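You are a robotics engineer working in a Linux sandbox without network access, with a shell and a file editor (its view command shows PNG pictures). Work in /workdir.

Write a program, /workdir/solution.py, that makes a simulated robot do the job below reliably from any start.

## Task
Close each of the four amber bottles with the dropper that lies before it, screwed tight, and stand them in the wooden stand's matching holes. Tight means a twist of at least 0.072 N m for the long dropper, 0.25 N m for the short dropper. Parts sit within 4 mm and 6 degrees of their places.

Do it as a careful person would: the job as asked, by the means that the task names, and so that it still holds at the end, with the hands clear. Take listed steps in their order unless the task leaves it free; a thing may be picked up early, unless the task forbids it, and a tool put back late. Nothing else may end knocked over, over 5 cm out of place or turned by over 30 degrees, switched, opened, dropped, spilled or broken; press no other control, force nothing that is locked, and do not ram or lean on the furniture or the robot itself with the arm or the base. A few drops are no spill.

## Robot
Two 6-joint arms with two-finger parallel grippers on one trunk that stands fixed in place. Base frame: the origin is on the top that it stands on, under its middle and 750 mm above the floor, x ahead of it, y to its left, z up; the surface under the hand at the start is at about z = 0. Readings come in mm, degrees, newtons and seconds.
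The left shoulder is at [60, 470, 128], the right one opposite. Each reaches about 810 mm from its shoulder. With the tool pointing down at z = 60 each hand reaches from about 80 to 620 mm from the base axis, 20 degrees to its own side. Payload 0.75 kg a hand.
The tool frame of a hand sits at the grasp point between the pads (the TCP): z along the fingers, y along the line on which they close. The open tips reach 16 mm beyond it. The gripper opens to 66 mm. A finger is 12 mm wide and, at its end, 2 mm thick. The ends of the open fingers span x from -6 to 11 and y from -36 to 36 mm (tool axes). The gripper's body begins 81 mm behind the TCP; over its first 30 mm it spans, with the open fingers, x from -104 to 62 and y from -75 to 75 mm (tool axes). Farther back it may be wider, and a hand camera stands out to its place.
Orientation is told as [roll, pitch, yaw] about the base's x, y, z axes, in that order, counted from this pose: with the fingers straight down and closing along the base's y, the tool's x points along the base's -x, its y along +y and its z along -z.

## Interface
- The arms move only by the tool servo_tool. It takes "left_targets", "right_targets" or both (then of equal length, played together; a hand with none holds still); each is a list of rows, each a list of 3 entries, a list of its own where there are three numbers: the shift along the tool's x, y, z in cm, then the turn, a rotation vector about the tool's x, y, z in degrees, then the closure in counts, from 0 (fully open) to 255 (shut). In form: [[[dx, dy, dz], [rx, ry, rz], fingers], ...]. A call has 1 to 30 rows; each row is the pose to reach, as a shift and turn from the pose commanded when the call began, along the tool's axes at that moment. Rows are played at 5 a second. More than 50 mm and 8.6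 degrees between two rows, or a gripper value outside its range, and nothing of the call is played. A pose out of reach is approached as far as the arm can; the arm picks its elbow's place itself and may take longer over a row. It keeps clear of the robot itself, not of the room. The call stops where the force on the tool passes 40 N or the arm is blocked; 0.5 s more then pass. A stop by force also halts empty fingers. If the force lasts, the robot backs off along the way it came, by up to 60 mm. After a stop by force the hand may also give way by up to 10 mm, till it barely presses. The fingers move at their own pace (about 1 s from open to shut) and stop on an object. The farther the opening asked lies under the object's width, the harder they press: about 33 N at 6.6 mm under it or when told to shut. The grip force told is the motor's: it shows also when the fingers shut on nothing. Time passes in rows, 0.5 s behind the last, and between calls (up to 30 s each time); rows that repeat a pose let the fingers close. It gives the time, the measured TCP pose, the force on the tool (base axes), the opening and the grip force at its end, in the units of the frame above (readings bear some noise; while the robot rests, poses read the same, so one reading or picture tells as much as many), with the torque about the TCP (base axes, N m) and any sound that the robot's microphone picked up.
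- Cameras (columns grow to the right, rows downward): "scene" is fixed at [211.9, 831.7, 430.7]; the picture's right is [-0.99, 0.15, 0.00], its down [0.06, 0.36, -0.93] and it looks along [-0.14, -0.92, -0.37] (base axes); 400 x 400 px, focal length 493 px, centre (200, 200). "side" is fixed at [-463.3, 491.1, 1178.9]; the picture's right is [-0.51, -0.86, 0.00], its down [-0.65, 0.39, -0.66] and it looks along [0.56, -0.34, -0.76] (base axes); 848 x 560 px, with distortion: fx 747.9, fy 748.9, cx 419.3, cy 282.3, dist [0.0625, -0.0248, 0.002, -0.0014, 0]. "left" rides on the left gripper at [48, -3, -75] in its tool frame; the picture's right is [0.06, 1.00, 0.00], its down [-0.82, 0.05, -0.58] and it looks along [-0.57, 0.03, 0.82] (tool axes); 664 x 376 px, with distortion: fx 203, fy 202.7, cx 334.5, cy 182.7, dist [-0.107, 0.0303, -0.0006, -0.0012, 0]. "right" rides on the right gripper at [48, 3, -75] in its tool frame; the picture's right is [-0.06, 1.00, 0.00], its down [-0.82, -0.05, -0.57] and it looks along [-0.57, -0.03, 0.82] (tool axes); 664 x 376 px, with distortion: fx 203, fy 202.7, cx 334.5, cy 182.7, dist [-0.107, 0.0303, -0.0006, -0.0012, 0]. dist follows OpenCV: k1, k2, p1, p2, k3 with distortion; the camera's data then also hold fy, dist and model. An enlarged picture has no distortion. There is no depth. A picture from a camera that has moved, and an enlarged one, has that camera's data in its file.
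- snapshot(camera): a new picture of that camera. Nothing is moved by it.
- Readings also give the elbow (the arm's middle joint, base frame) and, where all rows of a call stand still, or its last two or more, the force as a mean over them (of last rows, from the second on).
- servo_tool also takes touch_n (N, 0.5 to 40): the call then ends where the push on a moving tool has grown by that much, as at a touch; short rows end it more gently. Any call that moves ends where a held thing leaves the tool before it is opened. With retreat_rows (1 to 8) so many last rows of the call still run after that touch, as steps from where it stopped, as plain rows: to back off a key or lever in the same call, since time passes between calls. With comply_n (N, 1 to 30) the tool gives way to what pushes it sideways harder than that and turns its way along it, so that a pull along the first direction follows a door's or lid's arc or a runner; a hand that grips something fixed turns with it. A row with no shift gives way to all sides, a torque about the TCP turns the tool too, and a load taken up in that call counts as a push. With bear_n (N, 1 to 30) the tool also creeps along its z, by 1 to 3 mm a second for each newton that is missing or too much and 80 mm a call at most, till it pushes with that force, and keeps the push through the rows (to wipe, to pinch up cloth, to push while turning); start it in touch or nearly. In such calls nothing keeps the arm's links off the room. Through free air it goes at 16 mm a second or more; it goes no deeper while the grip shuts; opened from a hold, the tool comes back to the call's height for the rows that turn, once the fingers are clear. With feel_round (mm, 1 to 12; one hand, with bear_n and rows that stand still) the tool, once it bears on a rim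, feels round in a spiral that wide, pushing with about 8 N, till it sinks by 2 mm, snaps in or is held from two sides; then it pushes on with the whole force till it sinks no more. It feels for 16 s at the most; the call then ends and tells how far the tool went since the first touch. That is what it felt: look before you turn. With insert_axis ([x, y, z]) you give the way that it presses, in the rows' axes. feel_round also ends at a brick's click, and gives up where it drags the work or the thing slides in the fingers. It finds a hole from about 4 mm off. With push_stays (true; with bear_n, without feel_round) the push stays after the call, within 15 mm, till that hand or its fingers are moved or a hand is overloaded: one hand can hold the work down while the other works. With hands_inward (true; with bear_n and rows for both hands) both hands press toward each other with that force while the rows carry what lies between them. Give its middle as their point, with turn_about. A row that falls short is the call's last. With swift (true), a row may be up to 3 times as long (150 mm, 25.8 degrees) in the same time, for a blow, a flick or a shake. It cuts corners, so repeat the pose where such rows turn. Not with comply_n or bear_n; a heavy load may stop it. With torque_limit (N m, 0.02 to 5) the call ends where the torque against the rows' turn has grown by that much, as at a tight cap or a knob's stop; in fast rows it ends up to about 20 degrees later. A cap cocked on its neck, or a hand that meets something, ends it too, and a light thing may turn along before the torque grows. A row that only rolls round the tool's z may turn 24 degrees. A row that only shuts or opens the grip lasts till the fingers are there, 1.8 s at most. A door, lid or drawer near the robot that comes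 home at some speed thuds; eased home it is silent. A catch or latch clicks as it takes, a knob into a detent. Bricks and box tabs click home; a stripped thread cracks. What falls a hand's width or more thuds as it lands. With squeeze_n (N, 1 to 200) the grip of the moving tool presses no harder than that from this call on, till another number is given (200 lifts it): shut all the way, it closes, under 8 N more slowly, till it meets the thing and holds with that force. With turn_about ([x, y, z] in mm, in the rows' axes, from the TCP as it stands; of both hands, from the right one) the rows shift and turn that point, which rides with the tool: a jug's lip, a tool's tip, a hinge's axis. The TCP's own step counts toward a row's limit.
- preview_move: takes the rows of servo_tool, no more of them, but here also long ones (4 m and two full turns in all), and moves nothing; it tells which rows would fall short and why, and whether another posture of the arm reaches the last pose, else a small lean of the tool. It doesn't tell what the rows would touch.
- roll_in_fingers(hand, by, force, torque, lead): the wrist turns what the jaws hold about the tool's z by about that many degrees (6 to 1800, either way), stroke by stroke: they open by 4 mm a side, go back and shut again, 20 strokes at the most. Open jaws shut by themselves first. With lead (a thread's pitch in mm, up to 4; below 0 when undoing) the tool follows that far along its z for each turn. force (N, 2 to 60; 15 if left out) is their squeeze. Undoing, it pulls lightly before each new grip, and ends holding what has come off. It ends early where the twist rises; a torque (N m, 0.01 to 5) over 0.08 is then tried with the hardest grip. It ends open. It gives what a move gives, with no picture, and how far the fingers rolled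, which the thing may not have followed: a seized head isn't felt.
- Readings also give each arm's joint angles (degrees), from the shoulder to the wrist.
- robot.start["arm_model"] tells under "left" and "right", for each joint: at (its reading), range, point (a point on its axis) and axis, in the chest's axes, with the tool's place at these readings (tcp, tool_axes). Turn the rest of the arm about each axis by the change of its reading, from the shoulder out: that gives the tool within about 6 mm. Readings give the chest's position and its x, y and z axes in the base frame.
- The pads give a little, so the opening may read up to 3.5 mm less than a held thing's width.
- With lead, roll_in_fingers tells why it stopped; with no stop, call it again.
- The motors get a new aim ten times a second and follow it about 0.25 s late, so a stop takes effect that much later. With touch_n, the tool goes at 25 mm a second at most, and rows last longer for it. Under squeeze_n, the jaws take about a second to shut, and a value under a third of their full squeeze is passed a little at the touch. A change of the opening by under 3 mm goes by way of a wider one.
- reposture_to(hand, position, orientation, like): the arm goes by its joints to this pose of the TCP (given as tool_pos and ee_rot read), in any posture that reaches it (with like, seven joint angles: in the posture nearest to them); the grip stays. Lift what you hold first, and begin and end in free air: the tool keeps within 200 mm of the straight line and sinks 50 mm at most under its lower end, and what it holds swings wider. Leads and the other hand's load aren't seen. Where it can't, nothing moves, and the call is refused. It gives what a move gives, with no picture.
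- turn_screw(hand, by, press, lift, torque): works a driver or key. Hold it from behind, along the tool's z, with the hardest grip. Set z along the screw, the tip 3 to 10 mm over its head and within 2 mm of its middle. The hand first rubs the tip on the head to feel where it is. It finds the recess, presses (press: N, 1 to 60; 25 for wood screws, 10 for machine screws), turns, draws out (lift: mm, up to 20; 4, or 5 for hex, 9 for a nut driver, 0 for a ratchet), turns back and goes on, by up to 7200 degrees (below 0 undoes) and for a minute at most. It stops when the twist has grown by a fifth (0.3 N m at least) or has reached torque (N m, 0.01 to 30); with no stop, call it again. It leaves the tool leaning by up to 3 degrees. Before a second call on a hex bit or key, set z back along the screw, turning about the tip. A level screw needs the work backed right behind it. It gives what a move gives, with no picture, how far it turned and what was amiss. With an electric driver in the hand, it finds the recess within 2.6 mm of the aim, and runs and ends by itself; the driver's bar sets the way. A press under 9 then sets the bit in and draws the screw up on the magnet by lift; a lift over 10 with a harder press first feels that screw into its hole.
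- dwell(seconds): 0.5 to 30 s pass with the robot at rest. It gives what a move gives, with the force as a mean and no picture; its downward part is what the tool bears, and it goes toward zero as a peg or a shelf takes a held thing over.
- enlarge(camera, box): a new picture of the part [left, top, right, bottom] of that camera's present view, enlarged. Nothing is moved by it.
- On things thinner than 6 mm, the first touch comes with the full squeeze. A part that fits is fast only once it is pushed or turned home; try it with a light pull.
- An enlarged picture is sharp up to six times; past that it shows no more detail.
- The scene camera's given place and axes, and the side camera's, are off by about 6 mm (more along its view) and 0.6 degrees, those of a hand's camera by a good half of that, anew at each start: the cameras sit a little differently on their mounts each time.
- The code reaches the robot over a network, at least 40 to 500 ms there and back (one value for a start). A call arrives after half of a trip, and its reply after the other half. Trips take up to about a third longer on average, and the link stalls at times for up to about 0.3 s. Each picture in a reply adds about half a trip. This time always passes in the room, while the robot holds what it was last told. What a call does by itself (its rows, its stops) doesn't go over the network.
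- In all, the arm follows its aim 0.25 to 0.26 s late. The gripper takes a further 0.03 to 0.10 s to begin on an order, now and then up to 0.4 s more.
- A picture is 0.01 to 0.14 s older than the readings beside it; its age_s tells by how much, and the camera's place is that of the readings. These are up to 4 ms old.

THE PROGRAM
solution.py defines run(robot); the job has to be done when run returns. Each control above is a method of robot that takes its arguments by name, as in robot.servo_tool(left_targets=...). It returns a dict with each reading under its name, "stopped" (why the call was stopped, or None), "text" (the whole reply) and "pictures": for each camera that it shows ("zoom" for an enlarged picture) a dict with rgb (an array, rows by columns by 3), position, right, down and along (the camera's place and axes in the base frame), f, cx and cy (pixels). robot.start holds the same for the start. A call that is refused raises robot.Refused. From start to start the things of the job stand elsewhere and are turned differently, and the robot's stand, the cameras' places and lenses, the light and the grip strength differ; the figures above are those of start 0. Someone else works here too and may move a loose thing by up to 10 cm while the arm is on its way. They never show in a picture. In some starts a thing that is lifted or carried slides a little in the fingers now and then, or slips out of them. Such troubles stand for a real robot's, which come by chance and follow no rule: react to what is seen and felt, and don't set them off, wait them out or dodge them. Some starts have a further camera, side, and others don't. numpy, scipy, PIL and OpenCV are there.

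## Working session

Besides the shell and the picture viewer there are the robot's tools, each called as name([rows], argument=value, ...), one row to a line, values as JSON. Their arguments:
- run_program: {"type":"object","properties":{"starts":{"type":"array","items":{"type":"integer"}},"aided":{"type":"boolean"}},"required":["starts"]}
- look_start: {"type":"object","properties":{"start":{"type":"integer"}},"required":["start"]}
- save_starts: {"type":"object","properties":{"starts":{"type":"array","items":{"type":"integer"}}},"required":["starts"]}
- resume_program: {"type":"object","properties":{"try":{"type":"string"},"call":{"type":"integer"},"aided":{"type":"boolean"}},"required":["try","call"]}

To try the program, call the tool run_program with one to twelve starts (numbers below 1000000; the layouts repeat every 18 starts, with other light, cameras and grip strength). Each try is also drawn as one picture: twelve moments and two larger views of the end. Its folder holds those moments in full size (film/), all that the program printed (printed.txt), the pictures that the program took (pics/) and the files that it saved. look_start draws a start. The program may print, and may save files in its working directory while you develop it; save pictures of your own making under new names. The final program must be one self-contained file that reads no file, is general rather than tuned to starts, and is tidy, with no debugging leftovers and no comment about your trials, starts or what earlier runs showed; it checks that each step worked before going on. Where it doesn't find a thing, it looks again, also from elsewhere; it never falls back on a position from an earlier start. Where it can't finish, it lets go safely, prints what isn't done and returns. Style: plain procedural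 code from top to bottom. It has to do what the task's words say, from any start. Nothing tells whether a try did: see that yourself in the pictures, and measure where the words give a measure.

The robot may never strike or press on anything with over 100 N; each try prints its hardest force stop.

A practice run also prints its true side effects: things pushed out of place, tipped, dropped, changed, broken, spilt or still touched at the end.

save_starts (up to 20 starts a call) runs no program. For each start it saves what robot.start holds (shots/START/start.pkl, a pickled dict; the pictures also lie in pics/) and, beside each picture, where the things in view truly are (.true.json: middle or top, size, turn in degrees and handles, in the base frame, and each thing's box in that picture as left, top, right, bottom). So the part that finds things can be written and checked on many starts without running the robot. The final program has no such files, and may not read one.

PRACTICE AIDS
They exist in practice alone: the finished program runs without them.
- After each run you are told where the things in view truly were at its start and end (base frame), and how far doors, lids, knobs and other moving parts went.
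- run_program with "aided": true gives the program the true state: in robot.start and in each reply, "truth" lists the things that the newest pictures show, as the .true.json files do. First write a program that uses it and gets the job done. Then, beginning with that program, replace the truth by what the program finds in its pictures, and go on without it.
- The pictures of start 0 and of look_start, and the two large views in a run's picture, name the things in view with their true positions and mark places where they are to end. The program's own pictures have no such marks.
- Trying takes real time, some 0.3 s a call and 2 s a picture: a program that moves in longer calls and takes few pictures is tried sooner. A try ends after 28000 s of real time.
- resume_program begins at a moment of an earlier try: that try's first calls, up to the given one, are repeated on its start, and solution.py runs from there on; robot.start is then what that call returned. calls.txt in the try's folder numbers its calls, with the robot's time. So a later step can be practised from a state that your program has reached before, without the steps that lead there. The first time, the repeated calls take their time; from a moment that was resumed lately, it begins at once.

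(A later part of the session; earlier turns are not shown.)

run_program(starts=[21,24,27,29,30,32,35,36,37,40,43,49], aided=true)

```text
start 21: the program ran to its end; ended at 1113 s after 704 calls; force stops 0; side effects: none; picture: runs/012_start21/film.png
truly, at the start (base frame, mm): large dropper bottle middle [279.0, 344.0, 56.0], turned 165.0 degrees; slim dropper bottle middle [272.0, 188.0, 29.0], turned 80.0 degrees; squat dropper bottle middle [272.0, 111.0, 28.0], turned 48.0 degrees; squat dropper bottle middle [228.0, -56.0, 28.0], turned -111.0 degrees; long dropper middle [221.0, 271.0, 8.0], turned -101.0 degrees; short dropper middle [366.0, 243.0, 10.0], turned -104.0 degrees; short dropper middle [235.0, 110.0, 10.0], turned -115.0 degrees; short dropper middle [284.0, -100.0, 10.0], turned -130.0 degrees; perfume cap middle [513.0, 184.0, 159.0], turned -82.0 degrees; deodorant cap middle [509.0, 8.0, 100.0], turned -94.0 degrees; perfume bottle middle [513.0, 184.0, 111.0], turned -82.0 degrees; organiser lid middle [543.0, 168.0, 121.0], turned to -0.0 degrees (shut 0.0, open 67.0); roll-on deodorant middle [509.0, 8.0, 57.0], turned -94.0 degrees; swivel mirror middle [596.0, 169.0, 239.0], turned to 124.1 degrees (shut 0.0, open 180.0); organiser top drawer middle [546.0, 169.0, 80.0], slid to 0.0 (shut 0.0, open 140.0); make-up organiser middle [554.0, 168.0, 129.0], turned -90.0 degrees
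truly, at the end (base frame, mm): large dropper bottle middle [399.0, -283.0, 62.0], turned 68.0 degrees; slim dropper bottle middle [400.0, -334.0, 35.0], turned 6.0 degrees; squat dropper bottle middle [401.0, -384.0, 34.0], turned -23.0 degrees; squat dropper bottle middle [400.0, -434.0, 34.0], turned -15.0 degrees; long dropper middle [399.0, -283.0, 79.0], turned -62.0 degrees; short dropper middle [400.0, -334.0, 52.0], turned -35.0 degrees; short dropper middle [401.0, -384.0, 51.0], turned -60.0 degrees; short dropper middle [400.0, -434.0, 51.0], turned 142.0 degrees; glass stirring rod middle [265.0, -500.0, 3.0], turned -82.0 degrees; wooden bottle stand middle [401.0, -358.0, 12.0], turned -90.0 degrees; small beaker middle [400.0, -550.0, 34.0], turned -60.0 degrees; oil pump middle [562.0, -520.0, 183.0], slid to -0.0 (shut 0.0, open 15.0); perfume cap middle [513.0, 184.0, 159.0], turned -82.0 degrees; perfume bottle middle [513.0, 184.0, 111.0], turned -82.0 degrees; jojoba pump bottle middle [575.0, -520.0, 80.0], turned -90.0 degrees; organiser lid middle [543.0, 168.0, 121.0], turned to -0.0 degrees (shut 0.0, open 67.0)
truly, parts that move: organiser lid turns from 0 (shut) to 67 (open) degrees: -0 at the start, -0 to -0 on the way, -0 at the end; swivel mirror turns from 0 (shut) to 180 (open) degrees: 124.1 at the start, 124.1 to 124.1 on the way, 124.1 at the end; organiser top drawer slides from 0 (shut) to 140 (open) mm: 0 at the start, 0 to 0 on the way, 0 at the end; organiser bottom drawer slides from 0 (shut) to 140 (open) mm: 0 at the start, 0 to 0 on the way, 0 at the end; oil pump slides from 0 (shut) to 15 (open) mm: -0 at the start, -0 to -0 on the way, -0 at the end

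start 24: the program ran to its end; ended at 1361 s after 727 calls; force stops 0; side effects: none; picture: runs/012_start24/film.png
truly, at the start (base frame, mm): large dropper bottle middle [196.0, 395.0, 56.0], turned -168.0 degrees; slim dropper bottle middle [277.0, 443.0, 29.0], turned 1.0 degrees; squat dropper bottle middle [164.0, -18.0, 28.0], turned 63.0 degrees; squat dropper bottle middle [152.0, 49.0, 28.0], turned 165.0 degrees; long dropper middle [227.0, 334.0, 8.0], turned -87.0 degrees; short dropper middle [224.0, 240.0, 10.0], turned -129.0 degrees; short dropper middle [237.0, 92.0, 10.0], turned -105.0 degrees; short dropper middle [195.0, -100.0, 10.0], turned -110.0 degrees; oil pump middle [462.0, -520.0, 183.0], slid to -0.0 (shut 0.0, open 15.0); jojoba pump bottle middle [475.0, -520.0, 80.0], turned -90.0 degrees; small beaker middle [300.0, -550.0, 34.0], turned -60.0 degrees; perfume cap middle [413.0, 184.0, 159.0], turned -82.0 degrees; wooden bottle stand middle [300.0, -360.0, 12.0], turned -90.0 degrees; perfume bottle middle [413.0, 184.0, 111.0], turned -82.0 degrees; small funnel middle [398.0, -653.0, 25.0], turned -50.0 degrees; organiser lid middle [443.0, 168.0, 121.0], turned to -0.0 degrees (shut 0.0, open 67.0)
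truly, at the end (base frame, mm): large dropper bottle middle [302.0, -284.0, 62.0], turned -90.0 degrees; slim dropper bottle middle [305.0, -337.0, 35.0], turned -46.0 degrees; squat dropper bottle middle [306.0, -437.0, 34.0], turned 142.0 degrees; squat dropper bottle middle [305.0, -387.0, 34.0], turned 132.0 degrees; long dropper middle [302.0, -284.0, 79.0], turned -30.0 degrees; short dropper middle [305.0, -337.0, 52.0], turned 6.0 degrees; short dropper middle [305.0, -387.0, 52.0], turned -40.0 degrees; short dropper middle [306.0, -437.0, 51.0], turned 145.0 degrees; oil pump middle [462.0, -520.0, 183.0], slid to -0.0 (shut 0.0, open 15.0); wooden bottle stand middle [304.0, -360.0, 12.0], turned -89.0 degrees; small beaker middle [300.0, -550.0, 34.0], turned -60.0 degrees; perfume cap middle [413.0, 184.0, 159.0], turned -82.0 degrees; glass stirring rod middle [165.0, -500.0, 3.0], turned -82.0 degrees; perfume bottle middle [413.0, 184.0, 111.0], turned -82.0 degrees; jojoba pump bottle middle [475.0, -520.0, 80.0], turned -90.0 degrees; organiser lid middle [443.0, 168.0, 121.0], turned to -0.0 degrees (shut 0.0, open 67.0)
truly, parts that move: oil pump slides from 0 (shut) to 15 (open) mm: -0 at the start, -0 to -0 on the way, -0 at the end; organiser lid turns from 0 (shut) to 67 (open) degrees: -0 at the start, -0 to -0 on the way, -0 at the end; swivel mirror turns from 0 (shut) to 180 (open) degrees: 124.1 at the start, 124.1 to 124.1 on the way, 124.1 at the end; organiser top drawer slides from 0 (shut) to 140 (open) mm: 0 at the start, 0 to 0 on the way, 0 at the end; organiser bottom drawer slides from 0 (shut) to 140 (open) mm: 0 at the start, 0 to 0 on the way, 0 at the end
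Trouble: something is in the way of the fingers at the slim bottle.

start 27: the program ran to its end; ended at 1272 s after 741 calls; force stops 0; side effects: none; picture: runs/012_start27/film.png
truly, at the start (base frame, mm): large dropper bottle middle [262.0, 491.0, 56.0], turned 52.0 degrees; slim dropper bottle middle [133.0, 103.0, 29.0], turned -131.0 degrees; squat dropper bottle middle [130.0, 272.0, 28.0], turned -13.0 degrees; squat dropper bottle middle [296.0, 110.0, 28.0], turned 34.0 degrees; long dropper middle [250.0, 411.0, 8.0], turned -76.0 degrees; short dropper middle [257.0, 264.0, 10.0], turned -135.0 degrees; short dropper middle [250.0, 180.0, 10.0], turned -91.0 degrees; short dropper middle [397.0, -5.0, 10.0], turned -94.0 degrees; oil pump middle [512.0, -420.0, 183.0], slid to -0.0 (shut 0.0, open 15.0); small beaker middle [350.0, -450.0, 34.0], turned -60.0 degrees; jojoba pump bottle middle [525.0, -420.0, 80.0], turned -90.0 degrees; small funnel middle [448.0, -553.0, 25.0], turned -50.0 degrees; perfume cap middle [463.0, 284.0, 159.0], turned -82.0 degrees; large beaker middle [540.0, -585.0, 48.0], turned 110.0 degrees; perfume bottle middle [463.0, 284.0, 111.0], turned -82.0 degrees; swivel mirror middle [546.0, 269.0, 239.0], turned to 124.1 degrees (shut 0.0, open 180.0)
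truly, at the end (base frame, mm): large dropper bottle middle [350.0, -184.0, 62.0], turned -76.0 degrees; slim dropper bottle middle [351.0, -236.0, 35.0], turned -172.0 degrees; squat dropper bottle middle [351.0, -286.0, 34.0], turned -65.0 degrees; squat dropper bottle middle [351.0, -336.0, 34.0], turned 116.0 degrees; long dropper middle [350.0, -184.0, 79.0], turned -50.0 degrees; short dropper middle [351.0, -236.0, 52.0], turned -34.0 degrees; short dropper middle [351.0, -286.0, 52.0], turned -49.0 degrees; short dropper middle [351.0, -336.0, 51.0], turned 129.0 degrees; small beaker middle [350.0, -450.0, 34.0], turned -60.0 degrees; glass stirring rod middle [215.0, -400.0, 3.0], turned -82.0 degrees; perfume cap middle [463.0, 284.0, 159.0], turned -82.0 degrees; oil pump middle [512.0, -420.0, 183.0], slid to -0.0 (shut 0.0, open 15.0); perfume bottle middle [463.0, 284.0, 111.0], turned -82.0 degrees; wooden bottle stand middle [350.0, -260.0, 12.0], turned -90.0 degrees; organiser lid middle [493.0, 268.0, 121.0], turned to -0.0 degrees (shut 0.0, open 67.0); swivel mirror middle [546.0, 269.0, 239.0], turned to 124.1 degrees (shut 0.0, open 180.0)
truly, parts that move: oil pump slides from 0 (shut) to 15 (open) mm: -0 at the start, -0 to -0 on the way, -0 at the end; swivel mirror turns from 0 (shut) to 180 (open) degrees: 124.1 at the start, 124.1 to 124.1 on the way, 124.1 at the end; organiser lid turns from 0 (shut) to 67 (open) degrees: -0 at the start, -0 to -0 on the way, -0 at the end; organiser top drawer slides from 0 (shut) to 140 (open) mm: 0 at the start, 0 to 0 on the way, 0 at the end; organiser bottom drawer slides from 0 (shut) to 140 (open) mm: 0 at the start, 0 to 0 on the way, 0 at the end

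start 29: the program ran to its end; ended at 1359 s after 737 calls; force stops 0; side effects: none; picture: runs/012_start29/film.png
truly, at the start (base frame, mm): large dropper bottle middle [347.0, 448.0, 56.0], turned -30.0 degrees; slim dropper bottle middle [214.0, 166.0, 29.0], turned 76.0 degrees; squat dropper bottle middle [403.0, 116.0, 28.0], turned 146.0 degrees; squat dropper bottle middle [164.0, 174.0, 28.0], turned -2.0 degrees; long dropper middle [296.0, 398.0, 8.0], turned -124.0 degrees; short dropper middle [360.0, 251.0, 10.0], turned -139.0 degrees; short dropper middle [312.0, 166.0, 10.0], turned -98.0 degrees; short dropper middle [328.0, 8.0, 10.0], turned -78.0 degrees; oil pump middle [562.0, -470.0, 183.0], slid to -0.0 (shut 0.0, open 15.0); small beaker middle [400.0, -500.0, 34.0], turned -60.0 degrees; jojoba pump bottle middle [575.0, -470.0, 80.0], turned -90.0 degrees; glass stirring rod middle [265.0, -450.0, 3.0], turned -82.0 degrees; perfume cap middle [513.0, 234.0, 159.0], turned -82.0 degrees; wooden bottle stand middle [400.0, -310.0, 12.0], turned -90.0 degrees; small funnel middle [498.0, -603.0, 25.0], turned -50.0 degrees; perfume bottle middle [513.0, 234.0, 111.0], turned -82.0 degrees
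truly, at the end (base frame, mm): large dropper bottle middle [402.0, -232.0, 62.0], turned -146.0 degrees; slim dropper bottle middle [403.0, -285.0, 35.0], turned -14.0 degrees; squat dropper bottle middle [404.0, -384.0, 34.0], turned 54.0 degrees; squat dropper bottle middle [404.0, -335.0, 34.0], turned -52.0 degrees; long dropper middle [402.0, -232.0, 79.0], turned -45.0 degrees; short dropper middle [403.0, -285.0, 52.0], turned -53.0 degrees; short dropper middle [404.0, -335.0, 52.0], turned -36.0 degrees; short dropper middle [404.0, -384.0, 51.0], turned -48.0 degrees; glass stirring rod middle [265.0, -450.0, 3.0], turned -82.0 degrees; small beaker middle [400.0, -500.0, 34.0], turned -60.0 degrees; wooden bottle stand middle [403.0, -308.0, 12.0], turned -90.0 degrees; perfume cap middle [513.0, 234.0, 159.0], turned -82.0 degrees; oil pump middle [562.0, -470.0, 183.0], slid to -0.0 (shut 0.0, open 15.0); perfume bottle middle [513.0, 234.0, 111.0], turned -82.0 degrees; organiser lid middle [543.0, 218.0, 121.0], turned to -0.0 degrees (shut 0.0, open 67.0); jojoba pump bottle middle [575.0, -470.0, 80.0], turned -90.0 degrees
truly, parts that move: oil pump slides from 0 (shut) to 15 (open) mm: -0 at the start, -0 to -0 on the way, -0 at the end; organiser lid turns from 0 (shut) to 67 (open) degrees: -0 at the start, -0 to -0 on the way, -0 at the end; swivel mirror turns from 0 (shut) to 180 (open) degrees: 124.1 at the start, 124.1 to 124.1 on the way, 124.1 at the end; organiser top drawer slides from 0 (shut) to 140 (open) mm: 0 at the start, 0 to 0 on the way, 0 at the end; organiser bottom drawer slides from 0 (shut) to 140 (open) mm: 0 at the start, 0 to 0 on the way, 0 at the end

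start 30: the program ran to its end; ended at 1039 s after 615 calls; force stops 0; side effects: none; picture: runs/012_start30/film.png
truly, at the start (base frame, mm): large dropper bottle middle [212.0, 327.0, 56.0], turned -178.0 degrees; slim dropper bottle middle [179.0, 419.0, 29.0], turned 70.0 degrees; squat dropper bottle middle [216.0, 228.0, 28.0], turned -150.0 degrees; squat dropper bottle middle [145.0, 50.0, 28.0], turned 175.0 degrees; long dropper middle [285.0, 408.0, 8.0], turned -96.0 degrees; short dropper middle [290.0, 330.0, 10.0], turned -121.0 degrees; short dropper middle [292.0, 208.0, 10.0], turned -111.0 degrees; short dropper middle [246.0, 38.0, 10.0], turned -73.0 degrees; oil pump middle [512.0, -420.0, 183.0], slid to -0.0 (shut 0.0, open 15.0); perfume cap middle [463.0, 284.0, 159.0], turned -82.0 degrees; small beaker middle [350.0, -450.0, 34.0], turned -60.0 degrees; jojoba pump bottle middle [525.0, -420.0, 80.0], turned -90.0 degrees; perfume bottle middle [463.0, 284.0, 111.0], turned -82.0 degrees; swivel mirror middle [546.0, 269.0, 239.0], turned to 124.1 degrees (shut 0.0, open 180.0); organiser lid middle [493.0, 268.0, 121.0], turned to -0.0 degrees (shut 0.0, open 67.0); small funnel middle [448.0, -553.0, 25.0], turned -50.0 degrees
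truly, at the end (base frame, mm): large dropper bottle middle [349.0, -185.0, 62.0], turned 90.0 degrees; slim dropper bottle middle [179.0, 419.0, 29.0], turned 70.0 degrees; squat dropper bottle middle [350.0, -286.0, 34.0], turned 133.0 degrees; squat dropper bottle middle [351.0, -336.0, 34.0], turned -110.0 degrees; long dropper middle [349.0, -185.0, 79.0], turned -66.0 degrees; short dropper middle [290.0, 330.0, 10.0], turned -121.0 degrees; short dropper middle [350.0, -286.0, 52.0], turned -65.0 degrees; short dropper middle [351.0, -336.0, 51.0], turned 134.0 degrees; small beaker middle [350.0, -450.0, 34.0], turned -60.0 degrees; glass stirring rod middle [215.0, -400.0, 3.0], turned -82.0 degrees; perfume cap middle [463.0, 284.0, 159.0], turned -82.0 degrees; oil pump middle [512.0, -420.0, 183.0], slid to -0.0 (shut 0.0, open 15.0); perfume bottle middle [463.0, 284.0, 111.0], turned -82.0 degrees; wooden bottle stand middle [350.0, -260.0, 12.0], turned -90.0 degrees; organiser lid middle [493.0, 268.0, 121.0], turned to -0.0 degrees (shut 0.0, open 67.0); swivel mirror middle [546.0, 269.0, 239.0], turned to 124.1 degrees (shut 0.0, open 180.0)
truly, parts that move: oil pump slides from 0 (shut) to 15 (open) mm: -0 at the start, -0 to -0 on the way, -0 at the end; swivel mirror turns from 0 (shut) to 180 (open) degrees: 124.1 at the start, 124.1 to 124.1 on the way, 124.1 at the end; organiser lid turns from 0 (shut) to 67 (open) degrees: -0 at the start, -0 to -0 on the way, -0 at the end; organiser top drawer slides from 0 (shut) to 140 (open) mm: 0 at the start, 0 to 0 on the way, 0 at the end; organiser bottom drawer slides from 0 (shut) to 140 (open) mm: 0 at the start, 0 to 0 on the way, 0 at the end
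Trouble: something is in the way of the fingers at the slim bottle.
Trouble: something is in the way of the fingers at the slim bottle.
Trouble: something is in the way of the fingers at the slim bottle.
Trouble: something is in the way of the fingers at the slim bottle.
Trouble: something is in the way of the fingers at the slim bottle.
Not done: the slim bottle is not closed and in its hole.

start 32: the program ran to its end; ended at 1306 s after 849 calls; force stops 0; side effects: none; picture: runs/012_start32/film.png
truly, at the start (base frame, mm): large dropper bottle middle [256.0, 440.0, 56.0], turned -116.0 degrees; slim dropper bottle middle [361.0, 2.0, 29.0], turned -122.0 degrees; squat dropper bottle middle [335.0, -59.0, 28.0], turned -51.0 degrees; squat dropper bottle middle [148.0, -60.0, 28.0], turned 157.0 degrees; long dropper middle [229.0, 363.0, 8.0], turned -123.0 degrees; short dropper middle [226.0, 217.0, 10.0], turned -109.0 degrees; short dropper middle [316.0, 121.0, 10.0], turned -106.0 degrees; short dropper middle [255.0, -60.0, 10.0], turned -83.0 degrees; deodorant cap middle [459.0, 58.0, 100.0], turned -94.0 degrees; perfume cap middle [463.0, 234.0, 159.0], turned -82.0 degrees; roll-on deodorant middle [459.0, 58.0, 57.0], turned -94.0 degrees; perfume bottle middle [463.0, 234.0, 111.0], turned -82.0 degrees; organiser lid middle [493.0, 218.0, 121.0], turned to -0.0 degrees (shut 0.0, open 67.0); swivel mirror middle [546.0, 219.0, 239.0], turned to 124.1 degrees (shut 0.0, open 180.0); organiser top drawer middle [496.0, 219.0, 80.0], slid to 0.0 (shut 0.0, open 140.0); make-up organiser middle [505.0, 218.0, 129.0], turned -90.0 degrees
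truly, at the end (base frame, mm): large dropper bottle middle [351.0, -236.0, 62.0], turned 125.0 degrees; slim dropper bottle middle [351.0, -288.0, 35.0], turned 134.0 degrees; squat dropper bottle middle [350.0, -389.0, 34.0], turned 51.0 degrees; squat dropper bottle middle [350.0, -339.0, 34.0], turned 107.0 degrees; long dropper middle [351.0, -236.0, 79.0], turned -47.0 degrees; short dropper middle [351.0, -288.0, 52.0], turned -41.0 degrees; short dropper middle [350.0, -339.0, 52.0], turned -62.0 degrees; short dropper middle [350.0, -389.0, 51.0], turned 142.0 degrees; glass stirring rod middle [215.0, -450.0, 3.0], turned -82.0 degrees; small beaker middle [350.0, -500.0, 34.0], turned -60.0 degrees; oil pump middle [511.0, -470.0, 183.0], slid to -0.0 (shut 0.0, open 15.0); wooden bottle stand middle [350.0, -311.0, 12.0], turned -90.0 degrees; perfume cap middle [463.0, 234.0, 159.0], turned -82.0 degrees; perfume bottle middle [463.0, 234.0, 111.0], turned -82.0 degrees; organiser lid middle [493.0, 218.0, 121.0], turned to -0.0 degrees (shut 0.0, open 67.0); jojoba pump bottle middle [525.0, -470.0, 80.0], turned -90.0 degrees
truly, parts that move: organiser lid turns from 0 (shut) to 67 (open) degrees: -0 at the start, -0 to -0 on the way, -0 at the end; swivel mirror turns from 0 (shut) to 180 (open) degrees: 124.1 at the start, 124.1 to 124.1 on the way, 124.1 at the end; organiser top drawer slides from 0 (shut) to 140 (open) mm: 0 at the start, 0 to 0 on the way, 0 at the end; oil pump slides from 0 (shut) to 15 (open) mm: -0 at the start, -0 to -0 on the way, -0 at the end; organiser bottom drawer slides from 0 (shut) to 140 (open) mm: 0 at the start, 0 to 0 on the way, 0 at the end
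Trouble: the collar does not go over the neck.

start 35: the program ran to its end; ended at 1326 s after 682 calls; force stops 0; side effects: none; picture: runs/012_start35/film.png
truly, at the start (base frame, mm): large dropper bottle middle [421.0, 425.0, 56.0], turned -7.0 degrees; slim dropper bottle middle [207.0, 220.0, 29.0], turned -132.0 degrees; squat dropper bottle middle [88.0, -46.0, 28.0], turned 63.0 degrees; squat dropper bottle middle [311.0, -41.0, 28.0], turned -4.0 degrees; long dropper middle [298.0, 366.0, 8.0], turned -112.0 degrees; short dropper middle [307.0, 201.0, 10.0], turned -132.0 degrees; short dropper middle [161.0, 55.0, 10.0], turned -82.0 degrees; short dropper middle [262.0, 36.0, 10.0], turned -134.0 degrees; deodorant cap middle [459.0, 8.0, 100.0], turned -94.0 degrees; perfume cap middle [463.0, 184.0, 159.0], turned -82.0 degrees; roll-on deodorant middle [459.0, 8.0, 57.0], turned -94.0 degrees; perfume bottle middle [463.0, 184.0, 111.0], turned -82.0 degrees; swivel mirror middle [546.0, 169.0, 239.0], turned to 124.1 degrees (shut 0.0, open 180.0); organiser lid middle [493.0, 168.0, 121.0], turned to -0.0 degrees (shut 0.0, open 67.0); organiser top drawer middle [496.0, 169.0, 80.0], slid to 0.0 (shut 0.0, open 140.0); make-up organiser middle [505.0, 168.0, 129.0], turned -90.0 degrees
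truly, at the end (base frame, mm): large dropper bottle middle [348.0, -285.0, 62.0], turned -129.0 degrees; slim dropper bottle middle [350.0, -336.0, 35.0], turned 165.0 degrees; squat dropper bottle middle [348.0, -437.0, 34.0], turned 105.0 degrees; squat dropper bottle middle [348.0, -387.0, 34.0], turned 92.0 degrees; long dropper middle [348.0, -285.0, 79.0], turned -50.0 degrees; short dropper middle [350.0, -336.0, 52.0], turned -40.0 degrees; short dropper middle [348.0, -387.0, 52.0], turned 142.0 degrees; short dropper middle [348.0, -437.0, 51.0], turned 139.0 degrees; wooden bottle stand middle [349.0, -360.0, 12.0], turned -90.0 degrees; glass stirring rod middle [215.0, -500.0, 3.0], turned -82.0 degrees; small beaker middle [350.0, -550.0, 34.0], turned -60.0 degrees; oil pump middle [511.0, -520.0, 183.0], slid to -0.0 (shut 0.0, open 15.0); perfume cap middle [463.0, 183.0, 159.0], turned -82.0 degrees; perfume bottle middle [463.0, 183.0, 111.0], turned -82.0 degrees; jojoba pump bottle middle [525.0, -520.0, 80.0], turned -90.0 degrees; organiser lid middle [493.0, 167.0, 121.0], turned to -0.0 degrees (shut 0.0, open 67.0)
truly, parts that move: swivel mirror turns from 0 (shut) to 180 (open) degrees: 124.1 at the start, 124.1 to 124.1 on the way, 124.1 at the end; organiser lid turns from 0 (shut) to 67 (open) degrees: -0 at the start, -0 to -0 on the way, -0 at the end; organiser top drawer slides from 0 (shut) to 140 (open) mm: 0 at the start, 0 to 0 on the way, 0 at the end; oil pump slides from 0 (shut) to 15 (open) mm: -0 at the start, -0 to -0 on the way, -0 at the end; organiser bottom drawer slides from 0 (shut) to 140 (open) mm: 0 at the start, 0 to 0 on the way, 0 at the end

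start 36: the program ran to its end; ended at 1471 s after 933 calls; force stops 3, the hardest at 40 N; side effects: none; picture: runs/012_start36/film.png
truly, at the start (base frame, mm): large dropper bottle middle [65.0, 204.0, 56.0], turned -177.0 degrees; slim dropper bottle middle [284.0, 280.0, 29.0], turned -142.0 degrees; squat dropper bottle middle [217.0, 357.0, 28.0], turned -135.0 degrees; squat dropper bottle middle [132.0, 9.0, 28.0], turned 111.0 degrees; long dropper middle [172.0, 251.0, 8.0], turned -80.0 degrees; short dropper middle [193.0, 118.0, 10.0], turned -137.0 degrees; short dropper middle [294.0, 105.0, 10.0], turned -108.0 degrees; short dropper middle [183.0, -111.0, 10.0], turned -111.0 degrees; oil pump middle [512.0, -520.0, 183.0], slid to -0.0 (shut 0.0, open 15.0); jojoba pump bottle middle [525.0, -520.0, 80.0], turned -90.0 degrees; small beaker middle [350.0, -550.0, 34.0], turned -60.0 degrees; wooden bottle stand middle [350.0, -360.0, 12.0], turned -90.0 degrees; small funnel middle [448.0, -653.0, 25.0], turned -50.0 degrees; glass stirring rod middle [215.0, -500.0, 3.0], turned -82.0 degrees; large beaker middle [540.0, -685.0, 48.0], turned 110.0 degrees; perfume cap middle [463.0, 184.0, 159.0], turned -82.0 degrees
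truly, at the end (base frame, mm): large dropper bottle middle [226.0, -35.0, 56.0], turned 139.0 degrees; slim dropper bottle middle [362.0, -295.0, 35.0], turned -150.0 degrees; squat dropper bottle middle [361.0, -345.0, 34.0], turned -146.0 degrees; squat dropper bottle middle [360.0, -393.0, 34.0], turned 149.0 degrees; long dropper middle [226.0, -35.0, 73.0], turned -66.0 degrees; short dropper middle [362.0, -295.0, 52.0], turned 46.0 degrees; short dropper middle [361.0, -345.0, 51.0], turned 25.0 degrees; short dropper middle [360.0, -393.0, 51.0], turned 131.0 degrees; glass stirring rod middle [215.0, -500.0, 3.0], turned -82.0 degrees; wooden bottle stand middle [362.0, -317.0, 12.0], turned -92.0 degrees; small beaker middle [350.0, -550.0, 34.0], turned -60.0 degrees; oil pump middle [512.0, -520.0, 183.0], slid to -0.0 (shut 0.0, open 15.0); perfume cap middle [463.0, 184.0, 159.0], turned -82.0 degrees; perfume bottle middle [463.0, 184.0, 111.0], turned -82.0 degrees; jojoba pump bottle middle [525.0, -520.0, 80.0], turned -90.0 degrees; organiser lid middle [493.0, 168.0, 121.0], turned to -0.0 degrees (shut 0.0, open 67.0)
truly, parts that move: oil pump slides from 0 (shut) to 15 (open) mm: -0 at the start, -0 to -0 on the way, -0 at the end; organiser lid turns from 0 (shut) to 67 (open) degrees: -0 at the start, -0 to -0 on the way, -0 at the end; swivel mirror turns from 0 (shut) to 180 (open) degrees: 124.1 at the start, 124.1 to 124.1 on the way, 124.1 at the end; organiser top drawer slides from 0 (shut) to 140 (open) mm: 0 at the start, 0 to 0 on the way, 0 at the end; organiser bottom drawer slides from 0 (shut) to 140 (open) mm: 0 at the start, 0 to 0 on the way, 0 at the end
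Trouble: the left hand lost the large bottle.
Trouble: the right arm was stopped.
Trouble: the right arm was stopped.
Trouble: the right arm was stopped.
Trouble: the large bottle does not go into its hole.
Not done: the large bottle is not closed and in its hole.

start 37: the program ran to its end; ended at 1235 s after 767 calls; force stops 0; side effects: none; picture: runs/012_start37/film.png
truly, at the start (base frame, mm): large dropper bottle middle [98.0, 310.0, 56.0], turned -158.0 degrees; slim dropper bottle middle [266.0, 245.0, 29.0], turned 87.0 degrees; squat dropper bottle middle [406.0, 10.0, 28.0], turned 168.0 degrees; squat dropper bottle middle [245.0, -72.0, 28.0], turned 147.0 degrees; long dropper middle [220.0, 323.0, 8.0], turned -116.0 degrees; short dropper middle [380.0, 272.0, 10.0], turned -136.0 degrees; short dropper middle [362.0, 186.0, 10.0], turned -106.0 degrees; short dropper middle [284.0, -4.0, 10.0], turned -105.0 degrees; oil pump middle [562.0, -420.0, 183.0], slid to -0.0 (shut 0.0, open 15.0); small beaker middle [400.0, -450.0, 34.0], turned -60.0 degrees; small funnel middle [498.0, -553.0, 25.0], turned -50.0 degrees; jojoba pump bottle middle [575.0, -420.0, 80.0], turned -90.0 degrees; glass stirring rod middle [265.0, -400.0, 3.0], turned -82.0 degrees; kitchen scale middle [315.0, -640.0, 9.0], turned -90.0 degrees; large beaker middle [590.0, -585.0, 48.0], turned 110.0 degrees; wooden bottle stand middle [400.0, -260.0, 12.0], turned -90.0 degrees
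truly, at the end (base frame, mm): large dropper bottle middle [401.0, -184.0, 62.0], turned 143.0 degrees; slim dropper bottle middle [402.0, -236.0, 35.0], turned -1.0 degrees; squat dropper bottle middle [401.0, -286.0, 34.0], turned 73.0 degrees; squat dropper bottle middle [402.0, -337.0, 34.0], turned -123.0 degrees; long dropper middle [401.0, -184.0, 79.0], turned -64.0 degrees; short dropper middle [402.0, -236.0, 52.0], turned -56.0 degrees; short dropper middle [401.0, -286.0, 51.0], turned -61.0 degrees; short dropper middle [402.0, -337.0, 51.0], turned 134.0 degrees; glass stirring rod middle [265.0, -400.0, 3.0], turned -82.0 degrees; small beaker middle [400.0, -450.0, 34.0], turned -60.0 degrees; perfume cap middle [513.0, 284.0, 159.0], turned -82.0 degrees; wooden bottle stand middle [401.0, -260.0, 12.0], turned -90.0 degrees; oil pump middle [562.0, -420.0, 183.0], slid to -0.0 (shut 0.0, open 15.0); perfume bottle middle [513.0, 284.0, 111.0], turned -82.0 degrees; organiser lid middle [543.0, 268.0, 121.0], turned to -0.0 degrees (shut 0.0, open 67.0); kitchen scale middle [315.0, -640.0, 9.0], turned -90.0 degrees
truly, parts that move: oil pump slides from 0 (shut) to 15 (open) mm: -0 at the start, -0 to -0 on the way, -0 at the end; organiser lid turns from 0 (shut) to 67 (open) degrees: -0 at the start, -0 to -0 on the way, -0 at the end; swivel mirror turns from 0 (shut) to 180 (open) degrees: 124.1 at the start, 124.1 to 124.1 on the way, 124.1 at the end; organiser top drawer slides from 0 (shut) to 140 (open) mm: 0 at the start, 0 to 0 on the way, 0 at the end; organiser bottom drawer slides from 0 (shut) to 140 (open) mm: 0 at the start, 0 to 0 on the way, 0 at the end; kitchen scale tare button slides from 0 (shut) to 2 (open) mm: -0 at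 the start, -0 to -0 on the way, -0 at the end
Trouble: something is in the way of the fingers at the short dropper.

start 40: the program ran to its end; ended at 1224 s after 750 calls; force stops 0; side effects: none; picture: runs/012_start40/film.png
truly, at the start (base frame, mm): large dropper bottle middle [179.0, 351.0, 56.0], turned 41.0 degrees; slim dropper bottle middle [189.0, 127.0, 29.0], turned -69.0 degrees; squat dropper bottle middle [203.0, -61.0, 28.0], turned -29.0 degrees; squat dropper bottle middle [293.0, -106.0, 28.0], turned -40.0 degrees; long dropper middle [134.0, 300.0, 8.0], turned -135.0 degrees; short dropper middle [281.0, 212.0, 10.0], turned -112.0 degrees; short dropper middle [270.0, 108.0, 10.0], turned -113.0 degrees; short dropper middle [376.0, -92.0, 10.0], turned -87.0 degrees; perfume cap middle [463.0, 184.0, 159.0], turned -82.0 degrees; deodorant cap middle [459.0, 8.0, 100.0], turned -94.0 degrees; perfume bottle middle [463.0, 184.0, 111.0], turned -82.0 degrees; organiser lid middle [493.0, 168.0, 121.0], turned to -0.0 degrees (shut 0.0, open 67.0); roll-on deodorant middle [459.0, 8.0, 57.0], turned -94.0 degrees; swivel mirror middle [546.0, 169.0, 239.0], turned to 124.1 degrees (shut 0.0, open 180.0); organiser top drawer middle [496.0, 169.0, 80.0], slid to 0.0 (shut 0.0, open 140.0); make-up organiser middle [505.0, 168.0, 129.0], turned -90.0 degrees
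truly, at the end (base frame, mm): large dropper bottle middle [357.0, -284.0, 62.0], turned -15.0 degrees; slim dropper bottle middle [358.0, -336.0, 35.0], turned -123.0 degrees; squat dropper bottle middle [357.0, -386.0, 34.0], turned -72.0 degrees; squat dropper bottle middle [358.0, -436.0, 34.0], turned 62.0 degrees; long dropper middle [357.0, -284.0, 79.0], turned -29.0 degrees; short dropper middle [358.0, -336.0, 52.0], turned -31.0 degrees; short dropper middle [357.0, -386.0, 52.0], turned -36.0 degrees; short dropper middle [358.0, -436.0, 51.0], turned 142.0 degrees; glass stirring rod middle [215.0, -500.0, 3.0], turned -82.0 degrees; wooden bottle stand middle [358.0, -359.0, 12.0], turned -89.0 degrees; small beaker middle [350.0, -550.0, 34.0], turned -60.0 degrees; oil pump middle [511.0, -520.0, 183.0], slid to -0.0 (shut 0.0, open 15.0); perfume cap middle [463.0, 184.0, 159.0], turned -82.0 degrees; perfume bottle middle [463.0, 184.0, 111.0], turned -82.0 degrees; organiser lid middle [493.0, 168.0, 121.0], turned to -0.0 degrees (shut 0.0, open 67.0); jojoba pump bottle middle [525.0, -520.0, 80.0], turned -90.0 degrees
truly, parts that move: organiser lid turns from 0 (shut) to 67 (open) degrees: -0 at the start, -0 to -0 on the way, -0 at the end; swivel mirror turns from 0 (shut) to 180 (open) degrees: 124.1 at the start, 124.1 to 124.1 on the way, 124.1 at the end; organiser top drawer slides from 0 (shut) to 140 (open) mm: 0 at the start, 0 to 0 on the way, 0 at the end; oil pump slides from 0 (shut) to 15 (open) mm: -0 at the start, -0 to -0 on the way, -0 at the end; organiser bottom drawer slides from 0 (shut) to 140 (open) mm: 0 at the start, 0 to 0 on the way, 0 at the end

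start 43: the program ran to its end; ended at 1272 s after 692 calls; force stops 0; side effects: none; picture: runs/012_start43/film.png
truly, at the start (base frame, mm): large dropper bottle middle [166.0, 202.0, 56.0], turned -106.0 degrees; slim dropper bottle middle [237.0, 418.0, 29.0], turned 116.0 degrees; squat dropper bottle middle [419.0, 273.0, 28.0], turned -12.0 degrees; squat dropper bottle middle [195.0, 6.0, 28.0], turned 72.0 degrees; long dropper middle [238.0, 315.0, 8.0], turned -89.0 degrees; short dropper middle [320.0, 248.0, 10.0], turned -121.0 degrees; short dropper middle [325.0, 168.0, 10.0], turned -119.0 degrees; short dropper middle [300.0, 10.0, 10.0], turned -71.0 degrees; deodorant cap middle [509.0, 58.0, 100.0], turned -94.0 degrees; perfume cap middle [513.0, 234.0, 159.0], turned -82.0 degrees; roll-on deodorant middle [509.0, 58.0, 57.0], turned -94.0 degrees; perfume bottle middle [513.0, 234.0, 111.0], turned -82.0 degrees; swivel mirror middle [596.0, 219.0, 239.0], turned to 124.1 degrees (shut 0.0, open 180.0); organiser lid middle [543.0, 218.0, 121.0], turned to -0.0 degrees (shut 0.0, open 67.0); organiser top drawer middle [546.0, 219.0, 80.0], slid to 0.0 (shut 0.0, open 140.0); wooden bottle stand middle [400.0, -310.0, 12.0], turned -90.0 degrees
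truly, at the end (base frame, mm): large dropper bottle middle [402.0, -234.0, 62.0], turned -171.0 degrees; slim dropper bottle middle [401.0, -286.0, 35.0], turned 2.0 degrees; squat dropper bottle middle [402.0, -336.0, 34.0], turned -134.0 degrees; squat dropper bottle middle [402.0, -386.0, 34.0], turned 149.0 degrees; long dropper middle [402.0, -234.0, 79.0], turned -64.0 degrees; short dropper middle [401.0, -286.0, 52.0], turned -44.0 degrees; short dropper middle [402.0, -336.0, 52.0], turned -64.0 degrees; short dropper middle [402.0, -386.0, 51.0], turned 134.0 degrees; glass stirring rod middle [265.0, -450.0, 3.0], turned -82.0 degrees; small beaker middle [400.0, -500.0, 34.0], turned -60.0 degrees; wooden bottle stand middle [402.0, -309.0, 12.0], turned -90.0 degrees; perfume cap middle [513.0, 234.0, 159.0], turned -82.0 degrees; oil pump middle [561.0, -470.0, 183.0], slid to -0.0 (shut 0.0, open 15.0); perfume bottle middle [513.0, 234.0, 111.0], turned -82.0 degrees; organiser lid middle [543.0, 218.0, 121.0], turned to -0.0 degrees (shut 0.0, open 67.0); jojoba pump bottle middle [575.0, -470.0, 80.0], turned -90.0 degrees
truly, parts that move: swivel mirror turns from 0 (shut) to 180 (open) degrees: 124.1 at the start, 124.1 to 124.1 on the way, 124.1 at the end; organiser lid turns from 0 (shut) to 67 (open) degrees: -0 at the start, -0 to -0 on the way, -0 at the end; organiser top drawer slides from 0 (shut) to 140 (open) mm: 0 at the start, 0 to 0 on the way, 0 at the end; oil pump slides from 0 (shut) to 15 (open) mm: -0 at the start, -0 to -0 on the way, -0 at the end; organiser bottom drawer slides from 0 (shut) to 140 (open) mm: 0 at the start, 0 to 0 on the way, 0 at the end

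start 49: the program ran to its end; ended at 1198 s after 695 calls; force stops 0; side effects: none; picture: runs/012_start49/film.png
truly, at the start (base frame, mm): large dropper bottle middle [185.0, 246.0, 56.0], turned 177.0 degrees; slim dropper bottle middle [352.0, 447.0, 29.0], turned 161.0 degrees; squat dropper bottle middle [304.0, -90.0, 28.0], turned 112.0 degrees; squat dropper bottle middle [412.0, -29.0, 28.0], turned -124.0 degrees; long dropper middle [248.0, 365.0, 8.0], turned -82.0 degrees; short dropper middle [285.0, 256.0, 10.0], turned -156.0 degrees; short dropper middle [197.0, 55.0, 10.0], turned -82.0 degrees; short dropper middle [332.0, 30.0, 10.0], turned -89.0 degrees; perfume cap middle [513.0, 234.0, 159.0], turned -82.0 degrees; deodorant cap middle [509.0, 58.0, 100.0], turned -94.0 degrees; perfume bottle middle [513.0, 234.0, 111.0], turned -82.0 degrees; organiser lid middle [543.0, 218.0, 121.0], turned to -0.0 degrees (shut 0.0, open 67.0); roll-on deodorant middle [509.0, 58.0, 57.0], turned -94.0 degrees; swivel mirror middle [596.0, 219.0, 239.0], turned to 124.1 degrees (shut 0.0, open 180.0); organiser top drawer middle [546.0, 219.0, 80.0], slid to 0.0 (shut 0.0, open 140.0); make-up organiser middle [555.0, 218.0, 129.0], turned -90.0 degrees
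truly, at the end (base frame, mm): large dropper bottle middle [404.0, -232.0, 62.0], turned 116.0 degrees; slim dropper bottle middle [405.0, -284.0, 35.0], turned 74.0 degrees; squat dropper bottle middle [405.0, -384.0, 34.0], turned -150.0 degrees; squat dropper bottle middle [405.0, -335.0, 34.0], turned -4.0 degrees; long dropper middle [404.0, -232.0, 79.0], turned -57.0 degrees; short dropper middle [405.0, -284.0, 52.0], turned -36.0 degrees; short dropper middle [405.0, -335.0, 52.0], turned 142.0 degrees; short dropper middle [405.0, -384.0, 51.0], turned 136.0 degrees; glass stirring rod middle [265.0, -450.0, 3.0], turned -82.0 degrees; small beaker middle [400.0, -500.0, 34.0], turned -60.0 degrees; wooden bottle stand middle [404.0, -308.0, 12.0], turned -90.0 degrees; oil pump middle [561.0, -470.0, 183.0], slid to -0.0 (shut 0.0, open 15.0); perfume cap middle [513.0, 234.0, 159.0], turned -82.0 degrees; perfume bottle middle [513.0, 234.0, 111.0], turned -82.0 degrees; organiser lid middle [543.0, 218.0, 121.0], turned to -0.0 degrees (shut 0.0, open 67.0); jojoba pump bottle middle [575.0, -470.0, 80.0], turned -90.0 degrees
truly, parts that move: organiser lid turns from 0 (shut) to 67 (open) degrees: -0 at the start, -0 to -0 on the way, -0 at the end; swivel mirror turns from 0 (shut) to 180 (open) degrees: 124.1 at the start, 124.1 to 124.1 on the way, 124.1 at the end; organiser top drawer slides from 0 (shut) to 140 (open) mm: 0 at the start, 0 to 0 on the way, 0 at the end; oil pump slides from 0 (shut) to 15 (open) mm: -0 at the start, -0 to -0 on the way, -0 at the end; organiser bottom drawer slides from 0 (shut) to 140 (open) mm: 0 at the start, 0 to 0 on the way, 0 at the end
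```

```bash
cd /workdir
grep -h real runs/012*/dbg.txt | tr '\n' ' '; echo; grep -A9 '===== 1' runs/012_start30/dbg.txt | cut -c1-170; grep -B4 TROUBLE runs/012_start24/dbg.txt runs/012_start37/dbg.txt -h | cut -c1-170; echo; sed -n '/===== 0/,/===== 1/p' runs/012_start36/dbg.txt | grep -v 'tighten\| stem\|line up' | cut -c1-170 | head -100
```

```text
[704 1113s] real 2543.72 [727 1361s] real 2924.23 [741 1272s] real 2680.26 [737 1359s] real 2738.65 [615 1039s] real 2331.21 [849 1306s] real 2774.12 [682 1326s] real 3082.71 [933 1471s] real 3561.17 [767 1235s] real 2880.6 [750 1224s] real 2699.32 [692 1272s] real 2539.48 [695 1198s] real 2742.09 
[220 382s] ===== 1 slim
[221 386s] pick left slim -135 30 12.15
[225 394s] sight slim 0.77 [-2.7 -0.3  0.7] <slim  err [-3.8 -0.5  0.5] tilt 0.0/0>
[231 401s] TROUBLE something is in the way of the fingers at the slim bottle
[241 417s] slimmish 0.0
[241 417s] inspect left small [177.9 419.2  25. ] [178.2 418.7  28.8] 1.0 <slim  err [-0.8 -0.3 -0.2] tilt 0.0/0>
[241 417s] pick left slim -135 30 12.15
[245 427s] sight slim 0.78 [-3.1 -0.3  0.8] <slim  err [-3.9 -0.7  0.5] tilt 0.1/0>
[251 433s] TROUBLE something is in the way of the fingers at the slim bottle
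[261 450s] slimmish 0.0
[338 653s] set down [ 0.5 -0.3  2.2] <slim  err [-2.6 -4.2  1.2] tilt 0.3/1>
[341 661s] pick right slim -15 0 17.85
[341 661s] travel right [12.2 15. ] [ -12.5   -1.6  136.7   80.4  101.  -136.7] [63.9 46.9 40.8 -0.  92.3 15. ]
[346 672s] sight slim 0.8 [-0.8  4.9  0.2] <slim  err [-3.3  0.8  0.2] tilt 0.3/0>
[351 680s] TROUBLE something is in the way of the fingers at the slim bottle
--
[632 1021s] side 0.94 [-1.7 -0.1  0.5] <squat err [-2.1 -1.2  0.2] tilt 2.5/0>
[634 1025s] gripped left 24.7
[638 1033s] pick right cap 0 0 18.0
[642 1038s] sight cap 0.88 [ 1.8 -1.7 -0.6] <short err [ 1.6 -2.5 -1.1] tilt 89.6/90 az -15.5/-15.0>
[646 1044s] TROUBLE something is in the way of the fingers at the short dropper

[70 130s] ===== 0 large
[71 134s] pick left large 0 0 18.0
[75 140s] sight large 1.0 [-0.3 -0.3 -0.6] <large err [-2.7 -1.1 -0.8] tilt 0.8/0>
[79 146s] at grasp [-0.2  0.6  0. ] <large err [-2.7 -1.1 -0.8] tilt 0.8/0>
[80 147s] gripped left 16.6
[81 150s] STOP stopped in row 7 (left hand): the held thing left the tool; the commanded pose is now the measured one
[81 150s] TROUBLE the left hand lost the large bottle
[92 165s] slimmish 0.0
[92 165s] inspect left large [ 62.1 202.1  55. ] [ 62.5 202.3  55.7] 0.98 <large err [-2.5  0.3 -0.3] tilt 0.7/0>
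[92 165s] pick left large 0 0 18.0
[96 171s] sight large 0.99 [-0.1 -0.7 -0.4] <large err [-2.5 -0.4 -0.6] tilt 0.7/0>
[100 177s] at grasp [-0.1  0.3  0.1] <large err [-2.5 -0.4 -0.6] tilt 0.7/0>
[101 178s] gripped left 16.2
[107 192s] side 0.66 [-2.   2.7  2.4] <large err [-3.6  1.   0.6] tilt 1.6/0>
[109 194s] side 0.7 [-1.4  2.8  3.2] <large err [-3.3  1.2  1.6] tilt 1.2/0>
[112 199s] gripped right 38.3
[116 207s] pick left cap 0 0 18.0
[120 212s] sight cap 0.87 [1.7 1.4 0.9] <long  err [-1.2  0.3  0. ] tilt 84.8/85 az 6.9/10.0>
[122 216s] at grasp [-0.2 -0.6 -0.7] <long  err [-1.2  0.3  0. ] tilt 84.8/85 az 6.9/10.0>
[123 217s] gripped left 20.4
[126 220s] held right 0.63 [-3.  -0.2  2.5] [ 0.3  2.3 -0. ] <large err [-4.8  2.4  2.6] tilt 0.2/1> <large err [-4.2  1.7  5.1] tilt 2.3/1>
[139 245s] over lip [0. 0.] 4.54 <gap 8.4 xy [1. 0.] tilt 1/1 yaw 116>
[143 250s]  touch [  4.5  -1.   -7.3 -12.6 -14.3]
[144 252s] touched -14.29 <gap -9.6 xy [0. 0.] tilt 1/1 yaw 115>
[146 255s] released <gap -9.6 xy [0. 0.] tilt 1/1 yaw 115>
[153 266s] cap 0.92 [ 0.9  1.2 -1.1] 0.54 <gap -9.6 xy [0. 0.] tilt 1/1 yaw 116>
[156 276s] stroke 239.56 -0.01 20.4 <gap -11.6 xy [0. 0.] tilt 0/0 yaw 355>
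[160 282s] cap 0.92 [-0.1  0.1 -1.9] 0.76 <gap -11.6 xy [0. 0.] tilt 0/0 yaw 355>
[166 296s] STOP stopped in row 26 (left hand): the torque grew by the amount asked; the commanded pose is now the measured one
[166 296s] stroke 453.49 -0.17 20.4 <gap -13.6 xy [0. 0.] tilt 0/0 yaw 202>
[170 302s] cap 0.91 [-0.3  0.1 -1.7] 0.73 <gap -12.6 xy [0. 0.] tilt 0/0 yaw 202>
[180 315s] TIGHT True <gap -13.6 xy [0. 0.] tilt 0/0 yaw 206>
[184 319s] cap 0.83 [ 2.  -1.3  0.8] 1.45 <gap -13.6 xy [0. 0.] tilt 0/0 yaw 206>
[189 326s] gripped left 20.4
[193 333s] held left 0.54 [-3.7  0.2  0.2] [0.1 1.7 0. ] <large err [ 2.8  0.1 -1.9] tilt 0.8/0> <large err [ 0.7  0.5 -1.7] tilt 1.1/0>
[195 336s] held left 0.79 [-3.1 -0.2 -0.6] [-0.1  1.6 -0. ] <large err [ 0.1 -2.8 -1.4] tilt 0.3/0> <large err [-0.5 -1.3 -2.1] tilt 1.3/0>
[197 340s]   T large dropper bottle [232.0, -17.0, 56.0] 150.0 1
[198 342s]  touch [117.6 114.1 114. ]
[199 343s] set down [-0.1 -1.1  1.4] <large err [-1.3 -3.7 -2.1] tilt 0.4/1>
[202 350s] pick right large 0 0 18.0
[207 360s] sight large 0.8 [-0.2  6.3  0.1] <large err [-1.4  1.5 -0.4] tilt 0.3/0>
[211 366s] at grasp [0.4 0.3 0.5] <large err [-1.4  1.5 -0.4] tilt 0.3/0>
[212 368s] gripped right 20.4
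[216 374s] stand [-0.3  1.7  1.2] 170
[216 374s] foot 1.0 [-1.3 -5.5 -0. ] [-1.3 -5.4 70. ] <foot [ 0.  -2.5 45.5] tilt 1>
[218 376s] stand [-0.   0.6 -0.3] 188
[218 376s] foot 0.97 [-1.7  0.1 -0. ] [ 0.5 -0.4 42.8] <foot [ 2.   2.5 17.5] tilt 2>
[220 379s] STOP stopped in row 3 (right hand): the force on the tool passed its limit at 40 N (the readings are from after the stop); the commanded pose is now the me
[220 379s] TROUBLE the right arm was stopped
[228 391s] stand [ 0.4 -0.2  0.4] 174
[228 391s] foot 1.0 [ 1.8 -1.1 -0. ] [ 0.7 -0.5 69.4] <foot [ 3.   1.5 54.5] tilt 1>
[230 393s] stand [ 0.   0.5 -0.2] 176
[230 393s] foot 1.0 [ 0.   0.1 -0. ] [ 2.4  0.3 38.2] <foot [ 4.   2.5 23.5] tilt 0>
[233 397s] over hole <foot [ 2.  -0.5 11.5] tilt 1>
[236 402s]  touch [26.4 20.5 14.9 14.4]
[237 403s] down 14.39 <foot [1.  0.5 0.5] tilt 1>
[240 406s] stand [0.2 2.6 0.3] 173
[240 406s] foot 1.0 [-0.3 -1.4  0. ] [-0.1 -2.7 38.5] <foot [ 1.   0.5 24.5] tilt 1>
[243 410s] over hole <foot [ 2.   1.5 11.5] tilt 1>
[246 414s]  touch [25.8 20.9 14.7 14.4]
[247 416s] down 14.39 <foot [-0.31765669  0.51149902  0.5       ] tilt 1>
[250 419s] stand [ 1.   2.6 -0.5] 172
[250 419s] foot 1.0 [-0.3 -0.8 -0. ] [-1.1 -2.5 37.9] <foot [ 1.   0.5 23.5] tilt 2>
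[253 423s]   T wooden bottle stand [351.0, -352.0, 12.0] -90.0 0
[254 424s] over hole <foot [ 1.   0.5 11.5] tilt 1>
[257 429s]  touch [26.1 20.2 15.5 14.8]
[258 430s] down 14.78 <foot [1.  0.5 1.5] tilt 1>
[261 433s] stand [-0.5  3.2  0.4] 174
[261 433s] foot 1.0 [ 0.1 -0.  -0. ] [ 0.6 -1.8 38.2] <foot [ 3.   0.5 23.5] tilt 1>
[265 439s] over hole <foot [ 4.   3.5 18.5] tilt 1>
[266 440s] STOP stopped in row 4 (right hand): the force on the tool passed its limit at 40 N (the readings are from after the stop); the commanded pose is now the me
[266 440s] TROUBLE the right arm was stopped
[274 451s] stand [ 0.7  0.8 -0. ] 174
[274 451s] foot 0.99 [ 0.4 -0.6 -0. ] [-0.1  0.2 69.6] <foot [ 2.   2.5 55.5] tilt 1>
[276 453s] stand [-0.3  0.1 -0.4] 175
[276 453s] foot 1.0 [ 0.   0.2 -0. ] [ 0.8 -0.5 39.5] <foot [ 2.   2.5 24.5] tilt 1>
[277 455s] over hole <foot [ 0.68234331  2.51149902 11.5       ] tilt 1>
[280 459s]  touch [26.  19.5 15.2 15. ]
[281 461s] down 14.95 <foot [-0.31765669  0.51149902  1.5       ] tilt 2>
[284 464s] stand [1.  3.3 0.3] 143
[284 464s] foot 1.0 [-0.3 -0.5 -0. ] [-1.1 -3.4 38.2] <foot [-0.31765669 -0.48850098 23.5       ] tilt 2>
[287 468s]   T wooden bottle stand [353.0, -344.0, 12.0] -91.0 0
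[287 468s] over hole <foot [ 0.68234331  1.51149902 11.5       ] tilt 2>
[290 472s]  touch [26.3 20.9 14.9 14.5]
[291 474s] down 14.49 <foot [1.68234331 1.51149902 0.5       ] tilt 1>
[294 477s] stand [ 0.8  3.3 -0.2] 170
[294 477s] foot 1.0 [-0.1 -0.  -0. ] [-0.5 -2.8 37.8] <foot [ 0.68234331  0.51149902 23.5       ] tilt 2>
[298 482s] over hole <foot [ 1.   0.5 10.5] tilt 2>
[301 487s]  touch [25.4 21.2 15.7 14.6]
[302 488s] down 14.64 <foot [0.68234331 0.51149902 0.5       ] tilt 1>
[305 491s] stand [-0.8  3.5  0.2] 163
[305 491s] foot 1.0 [-0.1  0.1 -0. ] [ 0.9 -3.2 38.4] <foot [ 1.68234331 -0.48850098 23.5       ] tilt 2>
[309 497s] over hole <foot [ 2.68234331  3.51149902 18.5       ] tilt 2>
[310 498s] STOP stopped in row 4 (right hand): the force on the tool passed its limit at 40 N (the readings are from after the stop); the commanded pose is now the me
[310 498s] TROUBLE the right arm was stopped
[318 509s] stand [ 0.8  0.6 -0. ] 170
[318 509s] foot 1.0 [ 0.7 -1.3 -0. ] [ 1.5 -0.7 71.6] <foot [ 2.68234331  2.51149902 57.5       ] tilt 2>
[320 511s] stand [ 0.2  0.4 -0.4] 172
[320 511s] foot 1.0 [ 0.2  0.1 -0. ] [-1.2 -0.6 39.6] <foot [-0.31765669  3.51149902 24.5       ] tilt 2>
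[321 513s] over hole <foot [-0.31765669  2.51149902 10.5       ] tilt 2>
```

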